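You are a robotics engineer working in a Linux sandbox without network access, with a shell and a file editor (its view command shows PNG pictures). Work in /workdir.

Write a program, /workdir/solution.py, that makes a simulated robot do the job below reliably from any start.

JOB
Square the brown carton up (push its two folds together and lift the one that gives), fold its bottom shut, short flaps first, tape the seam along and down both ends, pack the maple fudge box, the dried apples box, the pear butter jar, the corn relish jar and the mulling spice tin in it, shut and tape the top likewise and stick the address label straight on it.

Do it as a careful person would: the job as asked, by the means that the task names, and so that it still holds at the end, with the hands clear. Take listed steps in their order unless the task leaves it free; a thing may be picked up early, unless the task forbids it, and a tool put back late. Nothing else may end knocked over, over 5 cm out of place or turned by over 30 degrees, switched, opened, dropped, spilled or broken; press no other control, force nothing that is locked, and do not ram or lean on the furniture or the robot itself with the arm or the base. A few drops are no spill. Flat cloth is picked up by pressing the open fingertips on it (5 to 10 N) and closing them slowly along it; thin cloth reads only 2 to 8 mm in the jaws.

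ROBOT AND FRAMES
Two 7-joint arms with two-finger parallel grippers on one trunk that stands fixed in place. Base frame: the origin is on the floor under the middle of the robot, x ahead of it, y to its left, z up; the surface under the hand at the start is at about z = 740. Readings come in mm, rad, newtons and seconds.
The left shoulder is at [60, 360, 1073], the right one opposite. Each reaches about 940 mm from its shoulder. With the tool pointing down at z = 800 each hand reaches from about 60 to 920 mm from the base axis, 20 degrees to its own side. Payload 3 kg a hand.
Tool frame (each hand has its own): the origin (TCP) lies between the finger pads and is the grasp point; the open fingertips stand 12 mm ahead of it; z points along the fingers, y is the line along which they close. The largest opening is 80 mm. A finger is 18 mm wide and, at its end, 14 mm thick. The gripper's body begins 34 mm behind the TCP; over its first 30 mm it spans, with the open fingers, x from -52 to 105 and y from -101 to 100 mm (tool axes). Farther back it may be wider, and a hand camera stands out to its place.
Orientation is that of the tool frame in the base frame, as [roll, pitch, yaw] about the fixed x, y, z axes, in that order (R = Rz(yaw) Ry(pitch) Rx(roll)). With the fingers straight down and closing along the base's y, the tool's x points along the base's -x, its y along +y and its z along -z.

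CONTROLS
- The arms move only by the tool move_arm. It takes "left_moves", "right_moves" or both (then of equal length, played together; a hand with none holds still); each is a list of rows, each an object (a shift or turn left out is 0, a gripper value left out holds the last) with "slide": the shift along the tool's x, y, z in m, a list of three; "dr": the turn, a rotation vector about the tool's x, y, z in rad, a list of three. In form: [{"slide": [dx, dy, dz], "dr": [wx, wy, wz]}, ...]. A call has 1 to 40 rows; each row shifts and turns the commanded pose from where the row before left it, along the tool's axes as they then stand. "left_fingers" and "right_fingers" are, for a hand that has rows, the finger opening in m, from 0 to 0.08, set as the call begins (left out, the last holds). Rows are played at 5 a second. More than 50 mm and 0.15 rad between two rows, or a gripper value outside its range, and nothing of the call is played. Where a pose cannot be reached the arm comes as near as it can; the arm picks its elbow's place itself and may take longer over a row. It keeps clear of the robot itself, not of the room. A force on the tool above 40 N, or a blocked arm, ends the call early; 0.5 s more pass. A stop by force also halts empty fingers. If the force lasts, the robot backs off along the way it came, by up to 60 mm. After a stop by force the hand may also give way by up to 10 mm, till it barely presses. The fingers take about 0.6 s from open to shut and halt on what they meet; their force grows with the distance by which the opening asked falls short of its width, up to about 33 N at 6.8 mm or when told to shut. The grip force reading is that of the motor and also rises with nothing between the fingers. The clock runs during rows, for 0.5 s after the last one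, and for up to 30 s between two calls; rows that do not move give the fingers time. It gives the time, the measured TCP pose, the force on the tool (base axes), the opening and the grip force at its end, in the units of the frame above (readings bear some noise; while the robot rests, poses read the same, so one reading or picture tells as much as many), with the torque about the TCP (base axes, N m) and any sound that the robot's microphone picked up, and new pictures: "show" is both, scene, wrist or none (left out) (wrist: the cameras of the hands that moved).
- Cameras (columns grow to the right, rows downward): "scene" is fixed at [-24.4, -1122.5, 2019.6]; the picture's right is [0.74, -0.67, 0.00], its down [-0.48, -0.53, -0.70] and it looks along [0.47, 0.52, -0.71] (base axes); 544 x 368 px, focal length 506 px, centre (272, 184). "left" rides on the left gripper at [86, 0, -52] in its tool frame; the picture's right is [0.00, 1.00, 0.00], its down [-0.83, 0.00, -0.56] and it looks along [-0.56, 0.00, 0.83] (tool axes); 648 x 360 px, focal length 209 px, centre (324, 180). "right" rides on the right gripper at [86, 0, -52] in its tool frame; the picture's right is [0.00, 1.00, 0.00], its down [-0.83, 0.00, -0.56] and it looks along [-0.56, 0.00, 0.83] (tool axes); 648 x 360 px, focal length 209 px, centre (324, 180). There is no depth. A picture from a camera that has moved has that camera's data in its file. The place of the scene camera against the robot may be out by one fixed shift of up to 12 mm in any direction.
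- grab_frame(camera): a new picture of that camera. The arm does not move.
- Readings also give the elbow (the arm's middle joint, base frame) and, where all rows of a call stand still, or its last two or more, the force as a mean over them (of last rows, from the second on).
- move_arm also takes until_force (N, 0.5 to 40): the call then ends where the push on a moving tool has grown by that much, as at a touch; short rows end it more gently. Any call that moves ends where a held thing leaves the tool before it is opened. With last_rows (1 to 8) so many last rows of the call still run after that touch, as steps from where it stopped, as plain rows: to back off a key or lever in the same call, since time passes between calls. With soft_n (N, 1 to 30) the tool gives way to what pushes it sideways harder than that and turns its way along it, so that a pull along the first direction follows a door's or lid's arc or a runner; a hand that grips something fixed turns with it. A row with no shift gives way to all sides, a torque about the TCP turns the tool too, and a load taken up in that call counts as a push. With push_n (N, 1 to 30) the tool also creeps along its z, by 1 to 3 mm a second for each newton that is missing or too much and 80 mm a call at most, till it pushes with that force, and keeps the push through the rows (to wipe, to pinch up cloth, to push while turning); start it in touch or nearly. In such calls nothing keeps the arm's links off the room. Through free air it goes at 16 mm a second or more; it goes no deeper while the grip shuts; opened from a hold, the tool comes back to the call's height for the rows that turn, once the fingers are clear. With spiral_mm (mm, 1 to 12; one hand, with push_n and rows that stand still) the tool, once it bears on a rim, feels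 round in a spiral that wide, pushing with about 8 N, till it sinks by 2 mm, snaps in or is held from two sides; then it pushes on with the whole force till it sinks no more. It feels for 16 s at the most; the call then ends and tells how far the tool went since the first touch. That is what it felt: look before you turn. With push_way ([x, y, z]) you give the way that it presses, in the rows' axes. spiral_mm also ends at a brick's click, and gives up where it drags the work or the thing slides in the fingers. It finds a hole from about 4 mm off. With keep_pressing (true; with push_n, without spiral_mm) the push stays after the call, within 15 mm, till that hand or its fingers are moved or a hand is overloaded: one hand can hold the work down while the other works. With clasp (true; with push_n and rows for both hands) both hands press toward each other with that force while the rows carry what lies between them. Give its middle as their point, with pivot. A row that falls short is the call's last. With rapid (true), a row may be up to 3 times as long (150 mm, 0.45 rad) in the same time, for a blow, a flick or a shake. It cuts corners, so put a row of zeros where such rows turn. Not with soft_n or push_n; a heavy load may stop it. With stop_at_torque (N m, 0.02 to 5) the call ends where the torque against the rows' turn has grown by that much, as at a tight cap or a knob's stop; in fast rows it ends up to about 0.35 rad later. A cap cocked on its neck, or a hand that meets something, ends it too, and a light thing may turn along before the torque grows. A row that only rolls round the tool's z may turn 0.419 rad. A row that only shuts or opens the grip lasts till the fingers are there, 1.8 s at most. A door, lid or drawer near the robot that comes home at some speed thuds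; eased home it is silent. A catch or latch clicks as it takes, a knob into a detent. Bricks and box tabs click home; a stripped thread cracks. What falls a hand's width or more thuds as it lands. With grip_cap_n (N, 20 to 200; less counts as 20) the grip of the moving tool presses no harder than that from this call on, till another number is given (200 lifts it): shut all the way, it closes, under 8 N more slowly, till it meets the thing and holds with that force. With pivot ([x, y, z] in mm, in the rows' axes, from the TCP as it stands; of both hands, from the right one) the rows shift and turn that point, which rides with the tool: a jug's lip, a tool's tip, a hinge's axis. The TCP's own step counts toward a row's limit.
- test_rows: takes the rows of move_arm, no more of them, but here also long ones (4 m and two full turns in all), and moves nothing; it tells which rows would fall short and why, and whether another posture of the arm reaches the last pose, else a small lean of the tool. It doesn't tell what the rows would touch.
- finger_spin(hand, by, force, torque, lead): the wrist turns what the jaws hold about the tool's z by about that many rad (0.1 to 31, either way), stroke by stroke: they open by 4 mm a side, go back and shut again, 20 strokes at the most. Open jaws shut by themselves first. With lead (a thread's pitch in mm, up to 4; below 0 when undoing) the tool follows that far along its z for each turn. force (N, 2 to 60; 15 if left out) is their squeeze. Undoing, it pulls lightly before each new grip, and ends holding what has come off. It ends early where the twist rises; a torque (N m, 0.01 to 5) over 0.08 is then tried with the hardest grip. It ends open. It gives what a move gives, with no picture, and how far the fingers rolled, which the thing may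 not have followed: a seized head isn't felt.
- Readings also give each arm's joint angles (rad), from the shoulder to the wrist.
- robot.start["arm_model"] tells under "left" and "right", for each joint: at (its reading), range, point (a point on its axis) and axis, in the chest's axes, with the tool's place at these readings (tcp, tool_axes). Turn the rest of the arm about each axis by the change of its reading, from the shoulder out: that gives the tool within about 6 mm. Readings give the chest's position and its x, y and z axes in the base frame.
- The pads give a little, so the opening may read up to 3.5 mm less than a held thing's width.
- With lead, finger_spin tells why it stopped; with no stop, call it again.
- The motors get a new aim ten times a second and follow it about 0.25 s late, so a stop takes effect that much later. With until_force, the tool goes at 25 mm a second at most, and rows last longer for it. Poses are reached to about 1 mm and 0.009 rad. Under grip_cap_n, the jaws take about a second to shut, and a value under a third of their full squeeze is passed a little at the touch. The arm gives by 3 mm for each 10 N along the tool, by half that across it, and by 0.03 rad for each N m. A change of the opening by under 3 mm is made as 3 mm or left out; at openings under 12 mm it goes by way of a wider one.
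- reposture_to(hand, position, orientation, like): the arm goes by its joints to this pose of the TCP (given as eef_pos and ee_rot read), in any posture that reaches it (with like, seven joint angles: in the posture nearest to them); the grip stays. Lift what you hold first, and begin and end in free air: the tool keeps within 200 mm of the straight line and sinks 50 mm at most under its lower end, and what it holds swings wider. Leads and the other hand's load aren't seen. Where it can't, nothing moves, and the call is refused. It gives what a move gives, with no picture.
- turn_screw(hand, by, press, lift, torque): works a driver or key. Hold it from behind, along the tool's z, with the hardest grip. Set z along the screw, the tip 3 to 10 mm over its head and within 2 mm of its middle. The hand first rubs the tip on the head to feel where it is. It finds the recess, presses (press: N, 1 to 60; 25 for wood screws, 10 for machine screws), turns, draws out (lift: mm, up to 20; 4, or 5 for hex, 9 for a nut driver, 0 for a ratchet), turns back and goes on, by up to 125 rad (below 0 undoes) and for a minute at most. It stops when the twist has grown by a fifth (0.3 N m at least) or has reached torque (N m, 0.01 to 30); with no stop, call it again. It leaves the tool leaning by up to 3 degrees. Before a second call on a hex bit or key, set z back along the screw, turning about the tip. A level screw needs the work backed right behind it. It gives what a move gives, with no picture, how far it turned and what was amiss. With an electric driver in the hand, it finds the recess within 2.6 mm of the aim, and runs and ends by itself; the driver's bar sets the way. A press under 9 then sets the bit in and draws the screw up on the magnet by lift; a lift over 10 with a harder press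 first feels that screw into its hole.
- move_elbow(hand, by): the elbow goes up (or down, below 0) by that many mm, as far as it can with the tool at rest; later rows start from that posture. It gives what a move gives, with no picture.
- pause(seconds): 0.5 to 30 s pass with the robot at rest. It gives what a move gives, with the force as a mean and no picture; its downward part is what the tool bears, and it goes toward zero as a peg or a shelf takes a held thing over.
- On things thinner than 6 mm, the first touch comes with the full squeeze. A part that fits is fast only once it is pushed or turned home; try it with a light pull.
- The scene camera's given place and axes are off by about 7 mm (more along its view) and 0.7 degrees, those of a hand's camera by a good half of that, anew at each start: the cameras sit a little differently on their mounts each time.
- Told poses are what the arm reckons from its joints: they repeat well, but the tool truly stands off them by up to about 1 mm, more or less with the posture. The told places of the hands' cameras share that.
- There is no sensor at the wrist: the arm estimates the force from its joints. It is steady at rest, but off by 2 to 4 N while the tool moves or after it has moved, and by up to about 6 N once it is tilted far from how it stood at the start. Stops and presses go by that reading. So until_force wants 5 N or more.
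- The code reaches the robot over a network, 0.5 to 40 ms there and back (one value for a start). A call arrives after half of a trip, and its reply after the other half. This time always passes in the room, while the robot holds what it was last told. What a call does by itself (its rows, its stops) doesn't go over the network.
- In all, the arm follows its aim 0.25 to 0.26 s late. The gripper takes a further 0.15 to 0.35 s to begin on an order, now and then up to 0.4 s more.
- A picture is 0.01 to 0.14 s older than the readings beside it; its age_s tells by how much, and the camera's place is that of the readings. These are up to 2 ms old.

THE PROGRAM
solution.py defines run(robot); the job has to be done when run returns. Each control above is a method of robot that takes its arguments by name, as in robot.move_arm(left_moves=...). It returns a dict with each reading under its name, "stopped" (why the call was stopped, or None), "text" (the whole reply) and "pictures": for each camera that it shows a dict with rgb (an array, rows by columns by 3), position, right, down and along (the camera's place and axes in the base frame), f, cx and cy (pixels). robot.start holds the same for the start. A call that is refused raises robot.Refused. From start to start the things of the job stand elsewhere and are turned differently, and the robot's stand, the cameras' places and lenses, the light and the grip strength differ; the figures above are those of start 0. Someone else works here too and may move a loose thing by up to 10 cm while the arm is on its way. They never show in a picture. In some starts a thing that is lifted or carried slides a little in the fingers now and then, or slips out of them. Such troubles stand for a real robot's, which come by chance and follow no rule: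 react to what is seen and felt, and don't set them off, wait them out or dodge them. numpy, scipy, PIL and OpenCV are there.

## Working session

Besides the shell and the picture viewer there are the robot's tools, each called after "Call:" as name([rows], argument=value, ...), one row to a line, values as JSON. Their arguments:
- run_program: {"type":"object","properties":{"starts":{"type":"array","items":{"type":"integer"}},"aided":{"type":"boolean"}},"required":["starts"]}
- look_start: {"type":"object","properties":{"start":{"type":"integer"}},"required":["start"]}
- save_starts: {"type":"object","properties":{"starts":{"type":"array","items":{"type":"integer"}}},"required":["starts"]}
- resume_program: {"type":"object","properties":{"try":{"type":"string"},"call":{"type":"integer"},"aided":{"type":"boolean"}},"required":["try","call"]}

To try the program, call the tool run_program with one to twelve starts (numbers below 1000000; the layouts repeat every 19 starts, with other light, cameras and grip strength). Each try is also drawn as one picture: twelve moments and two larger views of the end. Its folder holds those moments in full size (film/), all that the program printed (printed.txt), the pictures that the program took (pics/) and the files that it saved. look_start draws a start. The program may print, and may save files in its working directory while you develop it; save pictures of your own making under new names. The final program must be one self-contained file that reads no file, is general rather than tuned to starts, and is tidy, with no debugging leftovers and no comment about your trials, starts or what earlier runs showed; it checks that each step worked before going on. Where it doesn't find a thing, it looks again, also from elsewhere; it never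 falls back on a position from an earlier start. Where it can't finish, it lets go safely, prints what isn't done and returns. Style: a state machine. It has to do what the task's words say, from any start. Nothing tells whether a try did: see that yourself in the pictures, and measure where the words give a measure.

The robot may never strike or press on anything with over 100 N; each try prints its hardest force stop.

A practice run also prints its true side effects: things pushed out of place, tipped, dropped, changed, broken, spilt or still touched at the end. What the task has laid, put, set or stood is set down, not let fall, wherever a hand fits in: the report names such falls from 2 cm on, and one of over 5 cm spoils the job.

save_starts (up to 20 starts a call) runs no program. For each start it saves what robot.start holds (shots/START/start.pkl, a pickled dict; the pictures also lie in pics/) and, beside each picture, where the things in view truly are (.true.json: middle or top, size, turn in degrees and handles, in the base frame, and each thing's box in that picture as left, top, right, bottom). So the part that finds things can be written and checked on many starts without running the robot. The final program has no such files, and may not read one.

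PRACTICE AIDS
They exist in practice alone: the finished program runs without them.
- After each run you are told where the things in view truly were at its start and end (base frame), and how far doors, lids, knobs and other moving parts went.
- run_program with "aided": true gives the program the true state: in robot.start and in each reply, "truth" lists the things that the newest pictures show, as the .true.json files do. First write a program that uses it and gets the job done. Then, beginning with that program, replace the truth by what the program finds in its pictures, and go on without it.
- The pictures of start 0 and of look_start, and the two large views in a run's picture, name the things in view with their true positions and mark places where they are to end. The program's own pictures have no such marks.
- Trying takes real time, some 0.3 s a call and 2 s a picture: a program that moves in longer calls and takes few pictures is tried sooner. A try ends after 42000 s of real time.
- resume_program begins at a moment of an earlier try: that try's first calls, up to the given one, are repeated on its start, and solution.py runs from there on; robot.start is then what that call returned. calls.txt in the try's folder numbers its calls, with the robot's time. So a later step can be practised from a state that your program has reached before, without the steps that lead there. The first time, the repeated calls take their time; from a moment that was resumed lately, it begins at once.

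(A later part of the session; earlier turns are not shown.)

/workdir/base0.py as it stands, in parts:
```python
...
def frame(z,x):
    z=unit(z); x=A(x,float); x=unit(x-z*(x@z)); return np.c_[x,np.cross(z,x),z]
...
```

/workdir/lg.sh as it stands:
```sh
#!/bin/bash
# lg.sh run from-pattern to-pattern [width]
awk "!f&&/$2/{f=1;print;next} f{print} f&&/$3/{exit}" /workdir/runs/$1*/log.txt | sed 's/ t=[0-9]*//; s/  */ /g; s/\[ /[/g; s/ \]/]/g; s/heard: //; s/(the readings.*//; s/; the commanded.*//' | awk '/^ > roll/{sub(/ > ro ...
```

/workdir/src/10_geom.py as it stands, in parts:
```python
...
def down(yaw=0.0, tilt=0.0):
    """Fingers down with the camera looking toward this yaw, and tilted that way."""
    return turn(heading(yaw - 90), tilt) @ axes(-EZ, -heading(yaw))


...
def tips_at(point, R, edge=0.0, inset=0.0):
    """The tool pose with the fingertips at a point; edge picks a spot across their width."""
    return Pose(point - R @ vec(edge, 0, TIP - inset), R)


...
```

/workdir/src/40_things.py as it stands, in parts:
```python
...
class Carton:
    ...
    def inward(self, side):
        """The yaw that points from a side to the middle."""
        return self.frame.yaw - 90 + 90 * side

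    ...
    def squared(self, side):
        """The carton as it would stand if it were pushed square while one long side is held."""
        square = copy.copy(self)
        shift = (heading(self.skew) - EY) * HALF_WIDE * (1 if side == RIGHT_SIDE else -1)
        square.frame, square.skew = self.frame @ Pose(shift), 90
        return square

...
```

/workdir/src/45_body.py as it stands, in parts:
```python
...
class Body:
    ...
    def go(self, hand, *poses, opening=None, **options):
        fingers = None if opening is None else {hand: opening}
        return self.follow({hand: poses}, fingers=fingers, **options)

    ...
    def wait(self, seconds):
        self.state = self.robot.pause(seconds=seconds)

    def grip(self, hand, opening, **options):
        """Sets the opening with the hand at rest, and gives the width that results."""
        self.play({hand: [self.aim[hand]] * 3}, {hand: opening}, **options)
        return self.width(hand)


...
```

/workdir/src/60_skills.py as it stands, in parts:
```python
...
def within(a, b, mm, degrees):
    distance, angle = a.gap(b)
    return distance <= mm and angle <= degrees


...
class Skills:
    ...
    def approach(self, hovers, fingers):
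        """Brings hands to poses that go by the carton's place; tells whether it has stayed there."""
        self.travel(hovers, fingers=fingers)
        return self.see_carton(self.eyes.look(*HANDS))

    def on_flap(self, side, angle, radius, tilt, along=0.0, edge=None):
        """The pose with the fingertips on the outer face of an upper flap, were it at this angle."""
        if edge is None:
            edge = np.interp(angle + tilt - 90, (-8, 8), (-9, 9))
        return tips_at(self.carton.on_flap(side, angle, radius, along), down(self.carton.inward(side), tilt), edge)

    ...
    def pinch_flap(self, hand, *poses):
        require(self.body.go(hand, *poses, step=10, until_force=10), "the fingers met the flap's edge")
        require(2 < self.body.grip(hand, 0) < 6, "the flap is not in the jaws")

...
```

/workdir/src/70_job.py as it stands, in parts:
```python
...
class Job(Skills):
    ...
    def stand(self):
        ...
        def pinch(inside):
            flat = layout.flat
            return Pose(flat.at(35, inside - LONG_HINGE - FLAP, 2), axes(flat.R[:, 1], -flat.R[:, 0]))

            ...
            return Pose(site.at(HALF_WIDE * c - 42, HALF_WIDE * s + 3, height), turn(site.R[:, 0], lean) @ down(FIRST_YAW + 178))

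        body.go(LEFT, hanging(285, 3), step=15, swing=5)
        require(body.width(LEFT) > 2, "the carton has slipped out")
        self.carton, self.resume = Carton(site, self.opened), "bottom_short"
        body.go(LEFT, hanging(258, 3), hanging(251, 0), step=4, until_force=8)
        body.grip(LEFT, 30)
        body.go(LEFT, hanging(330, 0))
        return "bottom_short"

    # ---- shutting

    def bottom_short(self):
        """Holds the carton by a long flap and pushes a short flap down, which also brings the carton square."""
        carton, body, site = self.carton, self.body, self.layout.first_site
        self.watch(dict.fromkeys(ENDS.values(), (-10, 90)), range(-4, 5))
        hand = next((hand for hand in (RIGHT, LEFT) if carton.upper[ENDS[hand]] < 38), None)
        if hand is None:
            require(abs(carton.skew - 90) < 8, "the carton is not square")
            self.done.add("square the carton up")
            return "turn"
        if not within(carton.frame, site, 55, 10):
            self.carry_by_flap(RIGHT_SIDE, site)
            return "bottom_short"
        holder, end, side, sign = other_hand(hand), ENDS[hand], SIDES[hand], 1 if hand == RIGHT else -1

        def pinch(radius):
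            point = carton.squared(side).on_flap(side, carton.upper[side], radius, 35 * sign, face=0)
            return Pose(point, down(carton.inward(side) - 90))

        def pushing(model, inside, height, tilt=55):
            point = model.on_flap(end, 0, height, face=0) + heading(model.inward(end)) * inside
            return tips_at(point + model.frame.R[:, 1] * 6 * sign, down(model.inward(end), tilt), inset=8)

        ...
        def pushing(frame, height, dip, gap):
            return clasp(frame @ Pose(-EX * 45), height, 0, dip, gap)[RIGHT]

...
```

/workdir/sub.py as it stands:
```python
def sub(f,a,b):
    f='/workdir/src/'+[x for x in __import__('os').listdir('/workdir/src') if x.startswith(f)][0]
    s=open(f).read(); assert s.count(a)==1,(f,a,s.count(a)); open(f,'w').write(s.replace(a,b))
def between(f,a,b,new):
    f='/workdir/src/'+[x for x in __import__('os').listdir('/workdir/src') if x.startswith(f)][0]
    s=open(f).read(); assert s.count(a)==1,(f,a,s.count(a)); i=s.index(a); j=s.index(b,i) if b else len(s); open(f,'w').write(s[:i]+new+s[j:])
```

```bash
cd /workdir; cat src/dbg.py; cat /tmp/o1.py | head -120; cat rv.py; ls runs/092_start38/*.bin runs/092_start40/*.bin runs/092_start39/*.bin runs/092_start51/*.bin | sed 's/runs\/092_//' | tr '\n' ' '
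```

```text
# ---------------------------------------------------------------- debugging
import io, pickle, base64, zlib, time, traceback
np.set_printoptions(precision=1, suppress=True, linewidth=200)
CHECKPOINT, STOP_AT, HOOK = None, (), None
TRUTH, NOW, RECORDS = {}, {}, []
def log(*a):
    with open("log.txt", "a") as f: print(*a, file=f)
def short(n):
    w = n.split()[2:]
    return ("k" if w[0] == "back" else w[0][0]) + w[1][0]
class Spy:
    def __init__(s, robot, n=0):
        s.robot, s.n, s.start, s.Refused, s.t, s.last = robot, n, robot.start, robot.Refused, 0, ""
    def __getattr__(s, name):
        def call(**k):
            try: r = getattr(s.robot, name)(**k)
            finally: s.n += 1
            s.t = r.get("time_s", s.t)
            if name == "grab_frame":
                if s.last != name: NOW.clear()
                for t in r.get("truth", []): TRUTH[t["name"]] = NOW[t["name"]] = t
                r["pictures"][k["camera"]]["n"] = s.n
            elif name == "test_rows":
                log("  #%d test" % s.n, r["text"][:80].replace("\n", " "))
            else:
                out = "  #%d t=%.0f" % (s.n, s.t) + (" repose" if name == "reposture_to" else "")
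                for h in HANDS:
                    if h + "_moves" in k or k.get("hand") == h:
                        p = np.array(r[h + "_eef_pos"])
                        out += " %s%s e%s F%s w%.1f" % (h[0].upper(), np.round(p).astype(int), p - s.body.aim[h].p, np.array(r[h + "_contact_force"]), r[h + "_width"]) + (" g%.0f" % r[h + "_grasp_force"] if h + "_fingers" in k and r[h + "_grasp_force"] > 5 else "")
                known = ("time_s", "left_", "right_", "chest", "left joints", "right joints", "stops so far")
                log(out, " | ".join(l for l in r["text"].split("\n") if not l.startswith(known))[:260])
            s.last = name
            return r
        return call
class Packer(pickle.Pickler):
    def persistent_id(s, o):
        if isinstance(o, Spy): return "SPY"
        if isinstance(o, type) and o.__name__ in globals() and o.__module__ == Pose.__module__: return o.__name__
def pack_obj(o):
    f = io.BytesIO(); Packer(f).dump(o); return zlib.compress(f.getvalue())
def unpack_obj(b, spy=None):
    u = pickle.Unpickler(io.BytesIO(zlib.decompress(b))); u.persistent_load = lambda k: spy if k == "SPY" else globals()[k]
    return u.load()
_develop = Eyes.develop
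def develop(s, shot):
    v = _develop(s, shot); v.meta = (shot[1].get("n"), shot[0], v.frame, s.gain[shot[0]], np.packbits(v.free)); return v
Eyes.develop = develop
def flaps_now():
    return " ".join(sorted("%s%d" % (short(n), t["now"]) for n, t in NOW.items() if "now" in t and n.startswith("brown carton") and t["now"] != 0))
def off(name, frame, key="centre"):
    t = NOW.get(name)
    return "-" if not t else "%s yaw%+.0f tilt%d" % (frame.inv() @ vec(*(t[key][0] if key == "handles" else t[key])), wrap(t["yaw"] - frame.yaw, 180), t["tilt"])
SCORE = [0]
_fit = fit
def fit(*a, **k):
    r = _fit(*a, **k); SCORE[0] = r[1]; return r
def spy_on(name, tell):
    inner = getattr(Skills, name)
    def outer(s, *a, **k):
        views = next(x for x in a if isinstance(x, list) and isinstance(x[0], View)); t0 = time.process_time()
        rec = dict(kind=name, state=s.state, views=[v.meta for v in views], args=copy.deepcopy([x for x in a if x is not views]), carton=copy.deepcopy(s.carton), flat=s.layout.flat, gun=s.layout.gun, truth=dict(NOW))
        RECORDS.append(rec)
        try:
            r = inner(s, *a, **k); return r
        finally:
            rec["after"] = copy.deepcopy(s.carton)
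            log(" >#%d %s %s sc%.2f %.1fs" % (s.body.robot.n, name, tell(s, *a), SCORE[0], time.process_time() - t0))
    setattr(Skills, name, outer)
spy_on("see_good", lambda s, g, *a: "%s %s %s true %s" % (g.name[:5], g.shape[:4] if g.fallen else "", g.frame.p[:2], off(g.name, g.frame)))
for _n in ("see_lying",): spy_on(_n, lambda s, *a: "%s %.1f op%d true %s %s" % (s.layout.flat.p[:2], s.layout.flat.yaw, s.opened, off("brown carton", s.layout.flat), flaps_now()))
spy_on("see_gun", lambda s, *a: "%s %.1f true %s" % (s.layout.gun.p[:2], s.layout.gun.yaw, off("red tape gun", s.layout.gun, "handles")))
spy_on("see_carton", lambda s, *a: "%s %.1f sk%d %s true %s %s" % (s.carton.frame.p[:2], s.carton.frame.yaw, s.carton.skew, np.array(s.carton.upper, int), off("brown carton", s.carton.frame), flaps_now()))
spy_on("see_label", lambda s, *a: "%s %.1f true %s" % (s.layout.label.p[:2], s.layout.label.yaw, off("address label", s.layout.label)))
def tell_on(cls, name, tell):
    inner = getattr(cls, name)
    def outer(s, *a, **k):
        r = inner(s, *a, **k); log(" >", name, tell(s, r, *a)); return r
    setattr(cls, name, outer)
tell_on(Carton, "tape_shown", lambda s, r, *a: np.array(r) * 100)
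tell_on(Carton, "find_label", lambda s, r, *a: r and "%s %.1f true %s" % (r.p, r.yaw, off("address label", s.frame)))
tell_on(Skills, "roll", lambda s, r, *a: "%s push %.1f %.1f" % (np.array(a[-1]), s.roller_push((1, 0)), s.roller_push((0, -1))))
def run(robot):
    if CHECKPOINT:
        spy = Spy(robot, CHECKPOINT[0]); job = unpack_obj(base64.b64decode(CHECKPOINT[1]), spy)
    else:
        spy = Spy(robot); job = Job(spy)
    spy.body = job.body
    if HOOK: HOOK(job)
    while job.state and job.state not in STOP_AT:
        state = job.state; t0 = time.time()
        log("== %s #%d t=%.0f" % (state, spy.n, spy.t), *[np.degrees(job.body.joints(h)).astype(int) for h in HANDS])
        try: job.step()
        except Exception: print(traceback.format_exc()[-900:]); job.state = None
        if state == "survey" and job.layout:
            L = job.layout; NOW.update(TRUTH)
            log(" > edges", L.front, L.left, "sites", L.flat_site.p[:2], L.pack_site.p[:2], "label", off("address label", L.label), "flat", off("brown carton", L.flat), "gun", off("red tape gun", L.gun, "handles"), *[off(g.name, g.frame)[:12] for g in L.goods])
        if job.state:
            job.body.state = {k: v for k, v in job.body.state.items() if k not in ("pictures", "truth")}
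            open("ck_%d_%s.bin" % (spy.n, job.state), "wb").write(pack_obj(job))
        open("seen.bin", "wb").write(pack_obj(RECORDS))
        log("   (%.0f s)" % (time.time() - t0))
    print("ended #%d t=%.0f" % (spy.n, spy.t))
def _hang(s, views, _f=Skills.see_gun_hanging):
    t0 = time.process_time()
    RECORDS.append(dict(kind="hanging", views=[v.meta for v in views], tool=s.body.pose(RIGHT), truth=dict(NOW), carton=copy.deepcopy(s.carton)))
    r = _f(s, views); t = NOW.get("red tape gun"); G = s.body.pose(RIGHT) @ GUN_GRIP.inv()
    log(" >#%d hanging %s true %s %.1fs" % (s.body.robot.n, r, t and "%s %s in fit %s" % (G.inv() @ vec(*t["handles"][0]), G.inv() @ vec(*t["centre"]), s.held_gun.inv() @ vec(*t["centre"])), time.process_time() - t0))
    RECORDS[-1]["grip"] = s.gun_grip
    return r
Skills.see_gun_hanging = _hang
import sys; sys.path.insert(0,'/workdir')
exec(open('/workdir/offline.py').read())
for i in map(int,sys.argv[1:]): simulate(i,limit=12)
# helpers to replay pictures of a run offline
import glob, json, sys
from PIL import Image
for f in sorted(glob.glob('/workdir/src/[0-9]*.py')) + ['/workdir/src/dbg.py']: exec(compile(open(f).read(), f, 'exec'))
exec(open('/workdir/vis.py').read().split("def draw(")[1].join(["def draw(", ""]))
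CAM = Pose((86, 0, -52), axes((-0.56, 0, 0.83), (0, 1, 0)))
def rundir(r): return sorted(glob.glob('/workdir/runs/%s*' % r))[0]
def ck(r, which='*'): return unpack_obj(open(sorted(glob.glob(rundir(r) + '/ck_%s*.bin' % which), key=lambda f: int(f.split('ck_')[1].split('_')[0]))[-1], 'rb').read())
def pics(r, cam='*'): return sorted(glob.glob(rundir(r) + '/pics/*_%s.png' % cam), key=lambda f: (int(f.split('/')[-1].split('_')[0]), f))
def load(f, job=None, opening=80):
    p = json.load(open(f[:-3] + 'json')); p['rgb'] = np.array(Image.open(f).convert('RGB')); hand = f.split('_')[-1][:-4]
    raw = View(p); tool = raw.frame @ CAM.inv()
    v = View(p, job.eyes.mount[hand], job.eyes.gain[hand]) if job else raw
    v.cover(hand_solids(opening, tool)[:8]); v.tool = tool; v.name = f.split('/')[-1][:-4]
    return v
def rec_views(d, r):
    """views of a record, rebuilt from the run's pictures"""
    out = []
    for n, hand, frame, gain, free in r['views']:
        best = min(pics(d, hand), key=lambda f: np.linalg.norm(np.array(json.load(open(f[:-3] + 'json'))['position']) - frame.p) + 1e-3 * abs(int(f.split('/')[-1].split('_')[0]) - 1.2 * n) + 30 * np.linalg.norm(np.array(json.load(open(f[:-3] + 'json'))['along']) - frame.R[:, 2]))
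        p = json.load(open(best[:-3] + 'json')); p['rgb'] = np.array(Image.open(best).convert('RGB'))
        v = View(p, Pose(), gain); v.frame = frame; v.free = np.unpackbits(free)[:v.free.size].reshape(v.free.shape); v.name = best; out.append(v)
    return out
def records(d): return unpack_obj(open(rundir(d) + '/seen.bin', 'rb').read())
start38/ck_113_bottom_short.bin start38/ck_127_bottom_short.bin start38/ck_141_bottom_short.bin start38/ck_155_bottom_short.bin start38/ck_169_bottom_short.bin start38/ck_183_bottom_short.bin start38/ck_197_bottom_short.bin start38/ck_211_bottom_short.bin start38/ck_225_bottom_short.bin start38/ck_22_clear.bin start38/ck_234_recover.bin start38/ck_251_bottom_short.bin start38/ck_255_recover.bin start38/ck_271_bottom_short.bin start38/ck_280_recover.bin start38/ck_297_bottom_short.bin start38/ck_301_recover.bin start38/ck_317_bottom_short.bin start38/ck_321_recover.bin start38/ck_337_bottom_short.bin start38/ck_33_clear.bin start38/ck_341_give_up.bin start38/ck_345_report.bin start38/ck_44_clear.bin start38/ck_46_clear.bin start38/ck_48_clear.bin start38/ck_59_clear.bin start38/ck_70_clear.bin start38/ck_70_drag.bin start38/ck_80_drag.bin start38/ck_82_square.bin start38/ck_93_stand.bin start38/ck_9_clear.bin start38/seen.bin start39/ck_103_stand.bin start39/ck_123_bottom_short.bin start39/ck_137_bottom_short.bin start39/ck_151_bottom_short.bin start39/ck_165_bottom_short.bin start39/ck_179_bottom_short.bin start39/ck_193_bottom_short.bin start39/ck_209_bottom_short.bin start39/ck_223_bottom_short.bin start39/ck_22_clear.bin start39/ck_237_bottom_short.bin start39/ck_251_bottom_short.bin start39/ck_265_bottom_short.bin start39/ck_279_bottom_short.bin start39/ck_295_bottom_short.bin start39/ck_298_turn.bin start39/ck_311_long_flaps.bin start39/ck_311_turn.bin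 start39/ck_328_fetch_gun.bin start39/ck_338_fetch_gun.bin start39/ck_33_clear.bin start39/ck_346_hang_gun.bin start39/ck_350_start_tape.bin start39/ck_370_run_tape.bin start39/ck_391_stow_gun.bin start39/ck_401_check_tape.bin start39/ck_408_flip.bin start39/ck_425_fold_out.bin start39/ck_434_pack.bin start39/ck_44_clear.bin start39/ck_450_pack.bin start39/ck_466_pack.bin start39/ck_472_recover.bin start39/ck_489_pack.bin start39/ck_505_pack.bin start39/ck_512_recover.bin start39/ck_529_recover.bin start39/ck_545_pack.bin start39/ck_545_recover.bin start39/ck_55_clear.bin start39/ck_561_pack.bin start39/ck_561_recover.bin start39/ck_577_pack.bin start39/ck_577_recover.bin start39/ck_593_give_up.bin start39/ck_593_pack.bin start39/ck_597_report.bin start39/ck_61_clear.bin start39/ck_72_clear.bin start39/ck_72_drag.bin start39/ck_82_drag.bin start39/ck_90_drag.bin start39/ck_92_square.bin start39/ck_9_clear.bin start39/seen.bin start40/ck_112_bottom_short.bin start40/ck_126_bottom_short.bin start40/ck_142_bottom_short.bin start40/ck_156_bottom_short.bin start40/ck_170_bottom_short.bin start40/ck_184_bottom_short.bin start40/ck_198_bottom_short.bin start40/ck_212_bottom_short.bin start40/ck_228_bottom_short.bin start40/ck_22_clear.bin start40/ck_231_turn.bin start40/ck_244_long_flaps.bin start40/ck_244_turn.bin start40/ck_261_fetch_gun.bin start40/ck_269_hang_gun.bin start40/ck_273_start_tape.bin start40/ck_288_start_tape.bin start40/ck_302_start_tape.bin start40/ck_317_recover.bin start40/ck_33_clear.bin start40/ck_340_long_flaps.bin start40/ck_355_fetch_gun.bin start40/ck_363_hang_gun.bin start40/ck_367_start_tape.bin start40/ck_387_start_tape.bin start40/ck_407_run_tape.bin start40/ck_412_recover.bin start40/ck_432_recover.bin start40/ck_445_recover.bin start40/ck_44_clear.bin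 start40/ck_461_long_flaps.bin start40/ck_462_recover.bin start40/ck_478_long_flaps.bin start40/ck_479_recover.bin start40/ck_495_recover.bin start40/ck_508_recover.bin start40/ck_521_recover.bin start40/ck_534_give_up.bin start40/ck_538_report.bin start40/ck_55_clear.bin start40/ck_55_drag.bin start40/ck_65_drag.bin start40/ck_67_square.bin start40/ck_78_stand.bin start40/ck_98_bottom_short.bin start40/ck_9_clear.bin start40/seen.bin start51/ck_112_bottom_short.bin start51/ck_126_bottom_short.bin start51/ck_140_bottom_short.bin start51/ck_156_bottom_short.bin start51/ck_170_bottom_short.bin start51/ck_186_bottom_short.bin start51/ck_189_turn.bin start51/ck_202_long_flaps.bin start51/ck_202_turn.bin start51/ck_219_fetch_gun.bin start51/ck_227_hang_gun.bin start51/ck_22_clear.bin start51/ck_231_start_tape.bin start51/ck_255_run_tape.bin start51/ck_275_stow_gun.bin start51/ck_285_check_tape.bin start51/ck_292_flip.bin start51/ck_292_swivel.bin start51/ck_303_flip.bin start51/ck_320_fold_out.bin start51/ck_329_pack.bin start51/ck_33_clear.bin start51/ck_345_pack.bin start51/ck_361_pack.bin start51/ck_377_pack.bin start51/ck_393_pack.bin start51/ck_409_pack.bin start51/ck_409_top_short.bin start51/ck_421_long_flaps.bin start51/ck_443_fetch_gun.bin start51/ck_44_clear.bin start51/ck_451_hang_gun.bin start51/ck_455_start_tape.bin start51/ck_472_start_tape.bin start51/ck_489_recover.bin start51/ck_512_long_flaps.bin start51/ck_527_fetch_gun.bin start51/ck_535_hang_gun.bin start51/ck_539_start_tape.bin start51/ck_554_start_tape.bin start51/ck_55_clear.bin start51/ck_55_drag.bin start51/ck_570_start_tape.bin start51/ck_586_recover.bin start51/ck_609_long_flaps.bin start51/ck_624_fetch_gun.bin start51/ck_632_hang_gun.bin start51/ck_636_start_tape.bin start51/ck_658_run_tape.bin start51/ck_65_drag.bin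 start51/ck_678_stow_gun.bin start51/ck_67_square.bin start51/ck_688_check_tape.bin start51/ck_695_label.bin start51/ck_695_shift_carton.bin start51/ck_707_label.bin start51/ck_721_wipe.bin start51/ck_742_finish.bin start51/ck_745_report.bin start51/ck_78_stand.bin start51/ck_98_bottom_short.bin start51/ck_9_clear.bin start51/seen.bin 
```

```bash
cd /workdir; cat offline.py | head -120; ./lg.sh 092_start39 "== bottom_short #123" "== turn" 170 | grep -v '^ #' | head -70
```

```text
"""runs the job on a stand-in robot with perfect perception; tells reach and clearances"""
import glob,pickle,sys,time
from dev import truth0
for f in sorted(glob.glob('/workdir/src/[0-9]*.py')): exec(compile(open(f).read(),f,'exec'))
np.set_printoptions(precision=0,suppress=True,linewidth=200)
S0=pickle.load(open('/workdir/shots/0/start.pkl','rb'))
CH={h:Chain(S0['arm_model'][h],Pose(S0['chest position'])) for h in HANDS}
Q0={h:np.array(S0[h+'_joint angles']) for h in HANDS}
src=open('/workdir/fake.py').read(); exec(src[src.index('def _parts'):src.index('def log_call')].replace("print(s.n,s.tag,","(fails or bad or s.loud) and print(' ',s.n,s.tag,").replace("print(s.n,'repose',None if q is None else np.degrees(q).round()); ",""))
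Fake.loud=False
class Never(Exception): pass
Fake.Refused=Never
EDGE={0:(540,350),1:(540,350),8:(540,300),9:(540,300),11:(540,300),10:(540,350),13:(590,450),17:(590,450),12:(540,450),15:(540,450),18:(540,450)}
def require(c,m): pass
Eyes.look=lambda s,*h,**k:[]
Eyes.shoot=lambda s,h:None
Body.heard=lambda s,x:True
for n in ('see_good','see_label','see_carton','see_gun','holds'): setattr(Skills,n,lambda *a,**k:True)
Skills.see_lying=lambda s,v,a,r=0:(setattr(s,'opened',88 if max(a)>95 else 23 if len(a)>1 else a[0]),True)[1]
Body.can_go=lambda s,h,*p:CH[h].solve(p[-1].moved(vec(-18,0,0)),s.joints(h),rounds=100) is not None
Skills.roller_push=lambda s,w:0
Carton.tape_shown=lambda s,v:[1,1,1]
DROOP=[0]
def _hang(s,v): s.gun_grip=GUN_GRIP.swung(GUN_GRIP.at(0,0,-6),EY,-DROOP[0])
Skills.see_gun_hanging=_hang
def _watch(s,*a,_w=Skills.watch,**k): return _w(s,*a,**k)
Carton.find_label=lambda s,v:Pose()
Skills.bear_on=lambda s,p,lean,way,give:(lambda x:(s.roll((x,p[1],lean)),x)[1])(-118.5*way[0])
def _rp(s,keys,depth):
    for x,h,lean,f in keys:
        a,c=sin_cos(f); s.roll((x+c*2.7,h-a*2.7,lean),step=15)
    return 2.72
Skills.roll_pressing=_rp
def draw_out(s,good,hand,pose,shift,_d=Skills.draw_out): _d(s,good,hand,pose,shift); good.frame=good.frame.moved(shift/2)
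Skills.draw_out=draw_out
_grip=Body.grip
Body.grip=lambda s,h,o,**k:_grip(s,h,47 if k.get('grip_cap_n')==20 else o,**k)
def simulate(i,limit=3,loud=(),GUN=None):
    T=truth0(i); fr=lambda n:level(*T[n]['centre'][:2],740,T[n]['yaw'])
    r=Fake(); r.limit=limit; job=Job(r); goods=the_goods()
    for g in goods: g.frame=fr(g.name)
    r.tag='survey'
    for st in STATIONS[:3]: job.visit(st)
    L=job.layout=Layout(job.body,EDGE.get(i,(540,400)),fr('address label')@level(0,0,0,90)@Pose((-57,0,0)),GUN or level(*[(720,-690,740,10),(770,-740,740,0),(660,-620,740,25)][i%3]),fr('brown carton'),goods)
    print('LAYOUT',i,L.first_site.p[:2],L.pack_site.p[:2],L.tape_site.p[:2]); job.state='clear'
    while job.state:
        r.tag=job.state; r.loud=job.state in loud
        r.obst={'table':(Pose(),(L.front,-1000,700),(1200,L.left,740)),'feeder':(L.label,(0,-59,0),(141,59,75))}
        if job.state in('drag','square','stand'): del r.obst['table']
        if job.state in('label',): del r.obst['feeder']
        if job.state not in('clear','pack'):
            for g in goods:
                if not g.packed: r.obst[g.name[:3]]=(g.frame,(-g.shape.length/2,-g.shape.width/2,0),(g.shape.length/2,g.shape.width/2,g.shape.height))
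        r.obst['card']=(Pose((950,-320,740),turn(EY,20)),(0,-220,0),(10,220,300))
        r.held={}
        if job.state in('hang_gun','start_tape','run_tape','stow_gun') and job.gun_grip:
            r.held[RIGHT]=job.gun_grip.inv()@np.vstack([p.wire for p in gun_solids()[1:3]])
            c=job.carton; r.obst['carton']=(c.frame,(-108,-78,0),(108,78,c.top))
        job.step()
        if job.troubles: break
    print('   t',round(r.t),'calls',r.n,'swivel',job.visits['swivel'],dict(job.troubles))

== bottom_short #123 [36 39 11 61 -6 79 -10] [-11 -8 -2 130 0 58 -13]
 >#126 see_carton [644.8 -81.2] 123.6 sk85 [0 1 0 -1] true [5.8 75.1 131.] yaw-1 tilt90 fb0 kw93 lw86 rw86 sc0.45 6.3s
 >#129 see_carton [644. -80.4] 123.5 sk85 [0 1 0 -1] true [4.4 74.9 131.] yaw-0 tilt90 fb0 ft0 kw93 lw86 rw86 sc0.45 2.8s
 (67 s)
== bottom_short #137 [33 25 10 96 -5 59 -10] [-1 31 11 76 12 81 -117]
 >#140 see_carton [636.7 -69.8] 124.2 sk93 [0 13 0 0] true [-4.6 75.3 131.] yaw-0 tilt90 fb0 kw86 lw93 rb15 rw93 sc0.44 6.1s
 >#143 see_carton [637.1 -69.8] 124.0 sk93 [0 13 0 0] true [-4.7 75.7 131.] yaw-0 tilt90 fb0 ft0 kw86 lw93 rb15 rw93 sc0.49 2.9s
 (65 s)
== bottom_short #151 [31 25 11 96 -5 58 -10] [-1 30 11 77 12 80 -118]
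 >#154 see_carton [635.6 -68.] 124.8 sk93 [0 19 0 0] true [-4.6 75.8 131.] yaw+0 tilt90 fb0 kw86 lw93 rb22 rw93 sc0.42 5.6s
 >#157 see_carton [635.8 -69.5] 125.4 sk93 [0 19 0 0] true [-2.4 75.1 131.] yaw-0 tilt90 fb0 ft0 kw86 lw93 rb22 rw93 sc0.50 2.6s
 (60 s)
== bottom_short #165 [31 25 12 96 -6 58 -8] [0 31 11 75 12 81 -118]
 >#168 see_carton [633.4 -67.2] 126.0 sk93 [0 21 0 0] true [-4.3 75.3 131.] yaw+0 tilt90 fb0 kw86 lw93 rb22 rw93 sc0.42 5.9s
 >#171 see_carton [633.9 -67.2] 125.8 sk93 [0 21 0 0] true [-4.4 75.7 131.] yaw+0 tilt90 fb0 ft0 kw86 lw93 rb22 rw93 sc0.49 2.7s
 (58 s)
== bottom_short #179 [30 25 13 96 -6 58 -7] [0 31 11 75 12 81 -119]
 >#182 see_carton [632.9 -65.4] 126.8 sk92 [0 22 0 0] true [-3.7 76.2 131.] yaw-1 tilt90 kw87 lw92 rb23 rw92 sc0.42 5.8s
 >#185 see_carton [633.7 -66.1] 126.3 sk92 [0 22 0 0] true [-3.2 76.4 131.] yaw-0 tilt90 ft0 kw87 lw92 rb23 rw92 sc0.49 2.8s
 (58 s)
== bottom_short #193 [29 25 14 97 -7 58 -6] [0 32 11 75 12 81 -119]
 >#196 see_carton [631.1 -62.8] 127.1 sk93 [0 24 0 1] true [-5.8 77.2 131.] yaw-0 tilt90 kw86 lw93 rb24 rw93 sc0.43 6.1s
 >#199 see_carton [632.3 -64.4] 126.7 sk93 [0 24 0 1] true [-4.4 77.2 131.] yaw+0 tilt90 ft0 kw86 lw93 rb24 rw93 sc0.48 2.8s
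 (78 s)
== bottom_short #209 [28 25 15 97 -7 58 -6] [0 33 11 73 12 83 -119]
 >#212 see_carton [634.7 -66.7] 126.9 sk89 [0 55 0 1] true [-0.6 76.3 131.] yaw+0 tilt90 kw90 lw89 rb56 rw89 sc0.42 6.1s
 >#215 see_carton [634.5 -67.1] 126.9 sk89 [0 55 0 1] true [-0.4 75.9 131.] yaw+0 tilt90 kt1 kw90 lw89 rb56 rw89 sc0.57 2.7s
 (67 s)
== bottom_short #223 [12 -4 17 131 17 35 -35] [16 37 11 77 -7 66 -98]
 >#226 see_carton [637.8 -74.] 127.0 sk92 [0 55 0 23] true [-3.8 76.4 131.] yaw+0 tilt90 fb-1 kb0 kw88 lb22 lw91 rb56 rw91 sc0.40 5.7s
 >#229 see_carton [637.6 -74.] 127.2 sk92 [0 55 0 23] true [-3.6 76.3 131.] yaw-0 tilt90 fb-1 kb0 kt0 kw88 lb22 lw91 rb56 rw91 sc0.55 2.5s
 (64 s)
== bottom_short #237 [11 -3 19 131 16 35 -35] [15 37 12 77 -8 65 -97]
 >#240 see_carton [638.2 -78.2] 127.5 sk91 [0 55 0 23] true [-2.5 75.2 131.] yaw-1 tilt90 fb-1 kb0 kw88 lb22 lw91 rb56 rw91 sc0.41 5.9s
 >#243 see_carton [638.2 -78.5] 127.1 sk91 [0 55 0 23] true [-2.8 75.1 131.] yaw-0 tilt90 fb-1 kb0 kt0 kw88 lb22 lw91 rb56 rw91 sc0.53 2.7s
 (66 s)
== bottom_short #251 [10 -3 19 130 16 35 -34] [14 37 13 77 -9 66 -97]
 >#254 see_carton [639.5 -83.6] 127.7 sk91 [0 56 0 23] true [-1.8 75.3 131.] yaw-1 tilt90 fb-1 kb0 kw88 lb23 lw91 rb56 rw91 sc0.45 6.0s
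 >#257 see_carton [639. -83.1] 127.4 sk91 [0 56 0 23] true [-2.8 75.2 131.] yaw-0 tilt90 fb-1 kb0 kw88 lb23 lw91 rb56 rw91 sc0.53 2.7s
 (68 s)
== bottom_short #265 [10 -2 21 130 15 35 -33] [13 37 14 78 -9 66 -98]
 >#268 see_carton [639.9 -88.6] 127.5 sk91 [0 56 0 23] true [-2.4 74.7 131.] yaw-0 tilt90 fb-1 kb0 kw88 lb23 lw92 rb56 rw92 sc0.45 5.9s
 >#271 see_carton [638.6 -87.4] 128.2 sk91 [0 56 0 23] true [-3.2 74.5 131.] yaw-1 tilt90 fb-1 kb0 kt0 kw88 lb23 lw92 rb56 rw92 sc0.51 2.7s
 (61 s)
== bottom_short #279 [9 -2 22 130 15 34 -31] [12 36 15 79 -10 65 -98]
 >#282 see_carton [639.4 -92.2] 128.0 sk91 [0 56 0 24] true [-1.7 75.5 131.] yaw-0 tilt90 fb-1 kb0 kw88 lb23 lw91 rb56 rw91 sc0.44 6.2s
 >#285 see_carton [638.9 -92.2] 128.0 sk91 [0 56 0 24] true [-2. 75.1 131.] yaw-0 tilt90 fb-1 kb0 kt0 kw88 lb23 lw91 rb56 rw91 sc0.52 2.9s
 (75 s)
== bottom_short #295 [9 -2 23 129 13 34 -29] [10 36 16 80 -10 64 -98]
 >#298 see_carton [635.6 -92.3] 128.2 sk90 [0 55 0 55] true [-0.4 74.9 131.] yaw-0 tilt90 fb-1 kb0 kw89 lb56 lw90 rb56 rw90 sc0.44 6.6s
 (10 s)
== turn #298 [7 20 19 94 -7 66 -63] [0 4 10 115 0 59 -77]
```

```bash
cd /workdir; cat > /tmp/e1.py <<'EOF'
import sys; sys.path.insert(0,'/workdir')
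from sub import *
between('70','        def pushing(model, inside, height, tilt=55):','        return "bottom_short"\n\n    def turn','''        def pushing(model, angle, radius, tilt=70):
            point = model.on_flap(end, angle, radius) + model.frame.R[:, 1] * 6 * sign
            return tips_at(point, down(model.inward(end), tilt), np.interp(angle + tilt - 90, (-8, 8), (-9, 9)))

        hover = pushing(carton, -28, 125, 20)
        if self.approach({holder: pinch(110), hand: hover}, {holder: 40, hand: 50}):
            self.pinch_flap(holder, pinch(110), pinch(60))
            body.go(hand, hover, pushing(carton, -35, 66), step=20)
            square = carton.squared(side)
            body.go(hand, *(pushing(square, *key) for key in ((-12, 52), (0, 52), (20, 50), (40, 46))), step=6)
            for key in ((60, 42), (75, 39), (92, 37)):
                body.wait(2)
                if not body.go(hand, pushing(square, *key), step=5, until_force=30):
                    break
            body.go(hand, pushing(square, 40, 45), pushing(square, -25, 72), pushing(square, -26, 140, 20), step=20)
            carton.frame, carton.skew, carton.upper[end] = square.frame, 87, 55
            body.grip(holder, 40)
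''')
sub('70','within(carton.frame, site, 55, 10)','within(carton.frame, site, 45, 7)')
EOF
python3 /tmp/e1.py; python3 /tmp/o1.py 0 1 2 13 17 2>&1 | grep -v "start_tape\|run_tape\|stow_gun\|check_tape" | cut -c1-200 | head -40
```

```text
LAYOUT 0 [636. -70.] [636. -70.] [ 622. -170.]
  64 square L[-4 56 35 103 -4 19 -71] R[-2 21 10 120 -6 40 -78]  Lcam-map:11
  65 square L[12 51 20 98 -10 28 -57] R[-8 30 7 121 -7 30 -86]  Lcam-map:11
  122 long_flaps L[43 29 2 107 -26 19 39]  Rbody1-Lfing:9 Lfing-Rbody1:9
  123 long_flaps R[-4 19 -9 137 105 86 -156]  Rbody2-Lbody1:6 Lbody1-Rbody2:8
  277 long_flaps R[-20 45 28 115 99 65 -161]  Rcam-table:9
  278 long_flaps L[36 32 -3 85 2 63 -74]  Rcam-table:9
  279 long_flaps L[2 44 13 96 54 61 -131]  Rcam-table:9
  280 long_flaps L[9 39 17 98 57 56 -124]  Rcam-table:9
  281 long_flaps L[15 25 7 99 32 58 -103]  Rcam-table:9
  282 long_flaps L[59 22 -26 125 -2 8 22]  Rcam-table:9
  283 long_flaps L[64 33 -25 119 -1 5 30]  Rbody1-Lfing:9 Lfing-Rbody1:9 Rcam-table:9
  284 long_flaps R[-26 40 25 121 94 70 -160]  Rbody2-Lbody1:6 Lbody1-Rbody2:8
  357 wipe L[55 41 -15 97 4 14 15] R[1 18 0 136 105 55 -152]  Lbody1-Rtip:10 Lbody1-Rfing:11 Rtip-Lbody1:11
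The parcel is done.
   t 884 calls 378 swivel 0 {}
LAYOUT 1 [636. -70.] [626. -70.] [ 622. -170.]
  44 clear L[7 57 30 82 -33 50 19]  Lbody1-feeder:6
  126 long_flaps L[43 29 2 107 -26 19 39]  Rbody1-Lfing:9 Lfing-Rbody1:9
  127 long_flaps R[-4 19 -9 137 105 86 -156]  Rbody2-Lbody1:6 Lbody1-Rbody2:8
  210 flip L[-6 58 27 88 58 65 45] R[-7 35 13 125 102 61 20]  Lbody2-feeder:9
  211 flip L[-7 58 27 88 58 66 45] R[-8 34 12 126 101 62 20]  Lbody2-feeder:6
  297 long_flaps R[-19 43 26 117 100 66 -162]  Rcam-table:9
  298 long_flaps L[47 32 -16 88 9 62 -78]  Rcam-table:9
  299 long_flaps L[13 42 0 97 63 66 -135]  Rcam-table:9
  300 long_flaps L[20 36 4 100 66 60 -127]  Rcam-table:9
  301 long_flaps L[27 24 -6 101 39 59 -107]  Rcam-table:9
  302 long_flaps L[68 22 -33 127 9 8 15]  Rcam-table:9
  303 long_flaps L[70 34 -29 120 11 5 21]  Rbody1-Lfing:9 Lfing-Rbody1:9 Rcam-table:9
  304 long_flaps R[-25 38 23 123 95 72 -161]  Rbody2-Lbody1:6 Lbody1-Rbody2:8
  393 wipe L[30 41 11 94 -39 19 43] R[1 18 0 136 105 55 -152]  Lbody1-Rtip:10 Lbody1-Rfing:11 Rtip-Lbody1:11
The parcel is done.
   t 948 calls 414 swivel 0 {}
LAYOUT 2 [626. -70.] [626. -70.] [ 622. -170.]
  7 clear L[18 72 1 51 0 41 46]  Lbody1-feeder:9
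  8 clear L[18 72 1 51 0 41 46]  Lbody1-feeder:9
  25 clear L[27 61 8 69 -9 50 86]  Lbody1-feeder:0
  26 clear L[27 61 8 69 -9 50 86]  Lbody1-feeder:0
  27 clear L[27 58 8 70 -9 52 86]  Lbody1-feeder:0
  113 long_flaps L[43 29 2 107 -26 19 39]  Rbody1-Lfing:9 Lfing-Rbody1:9
```

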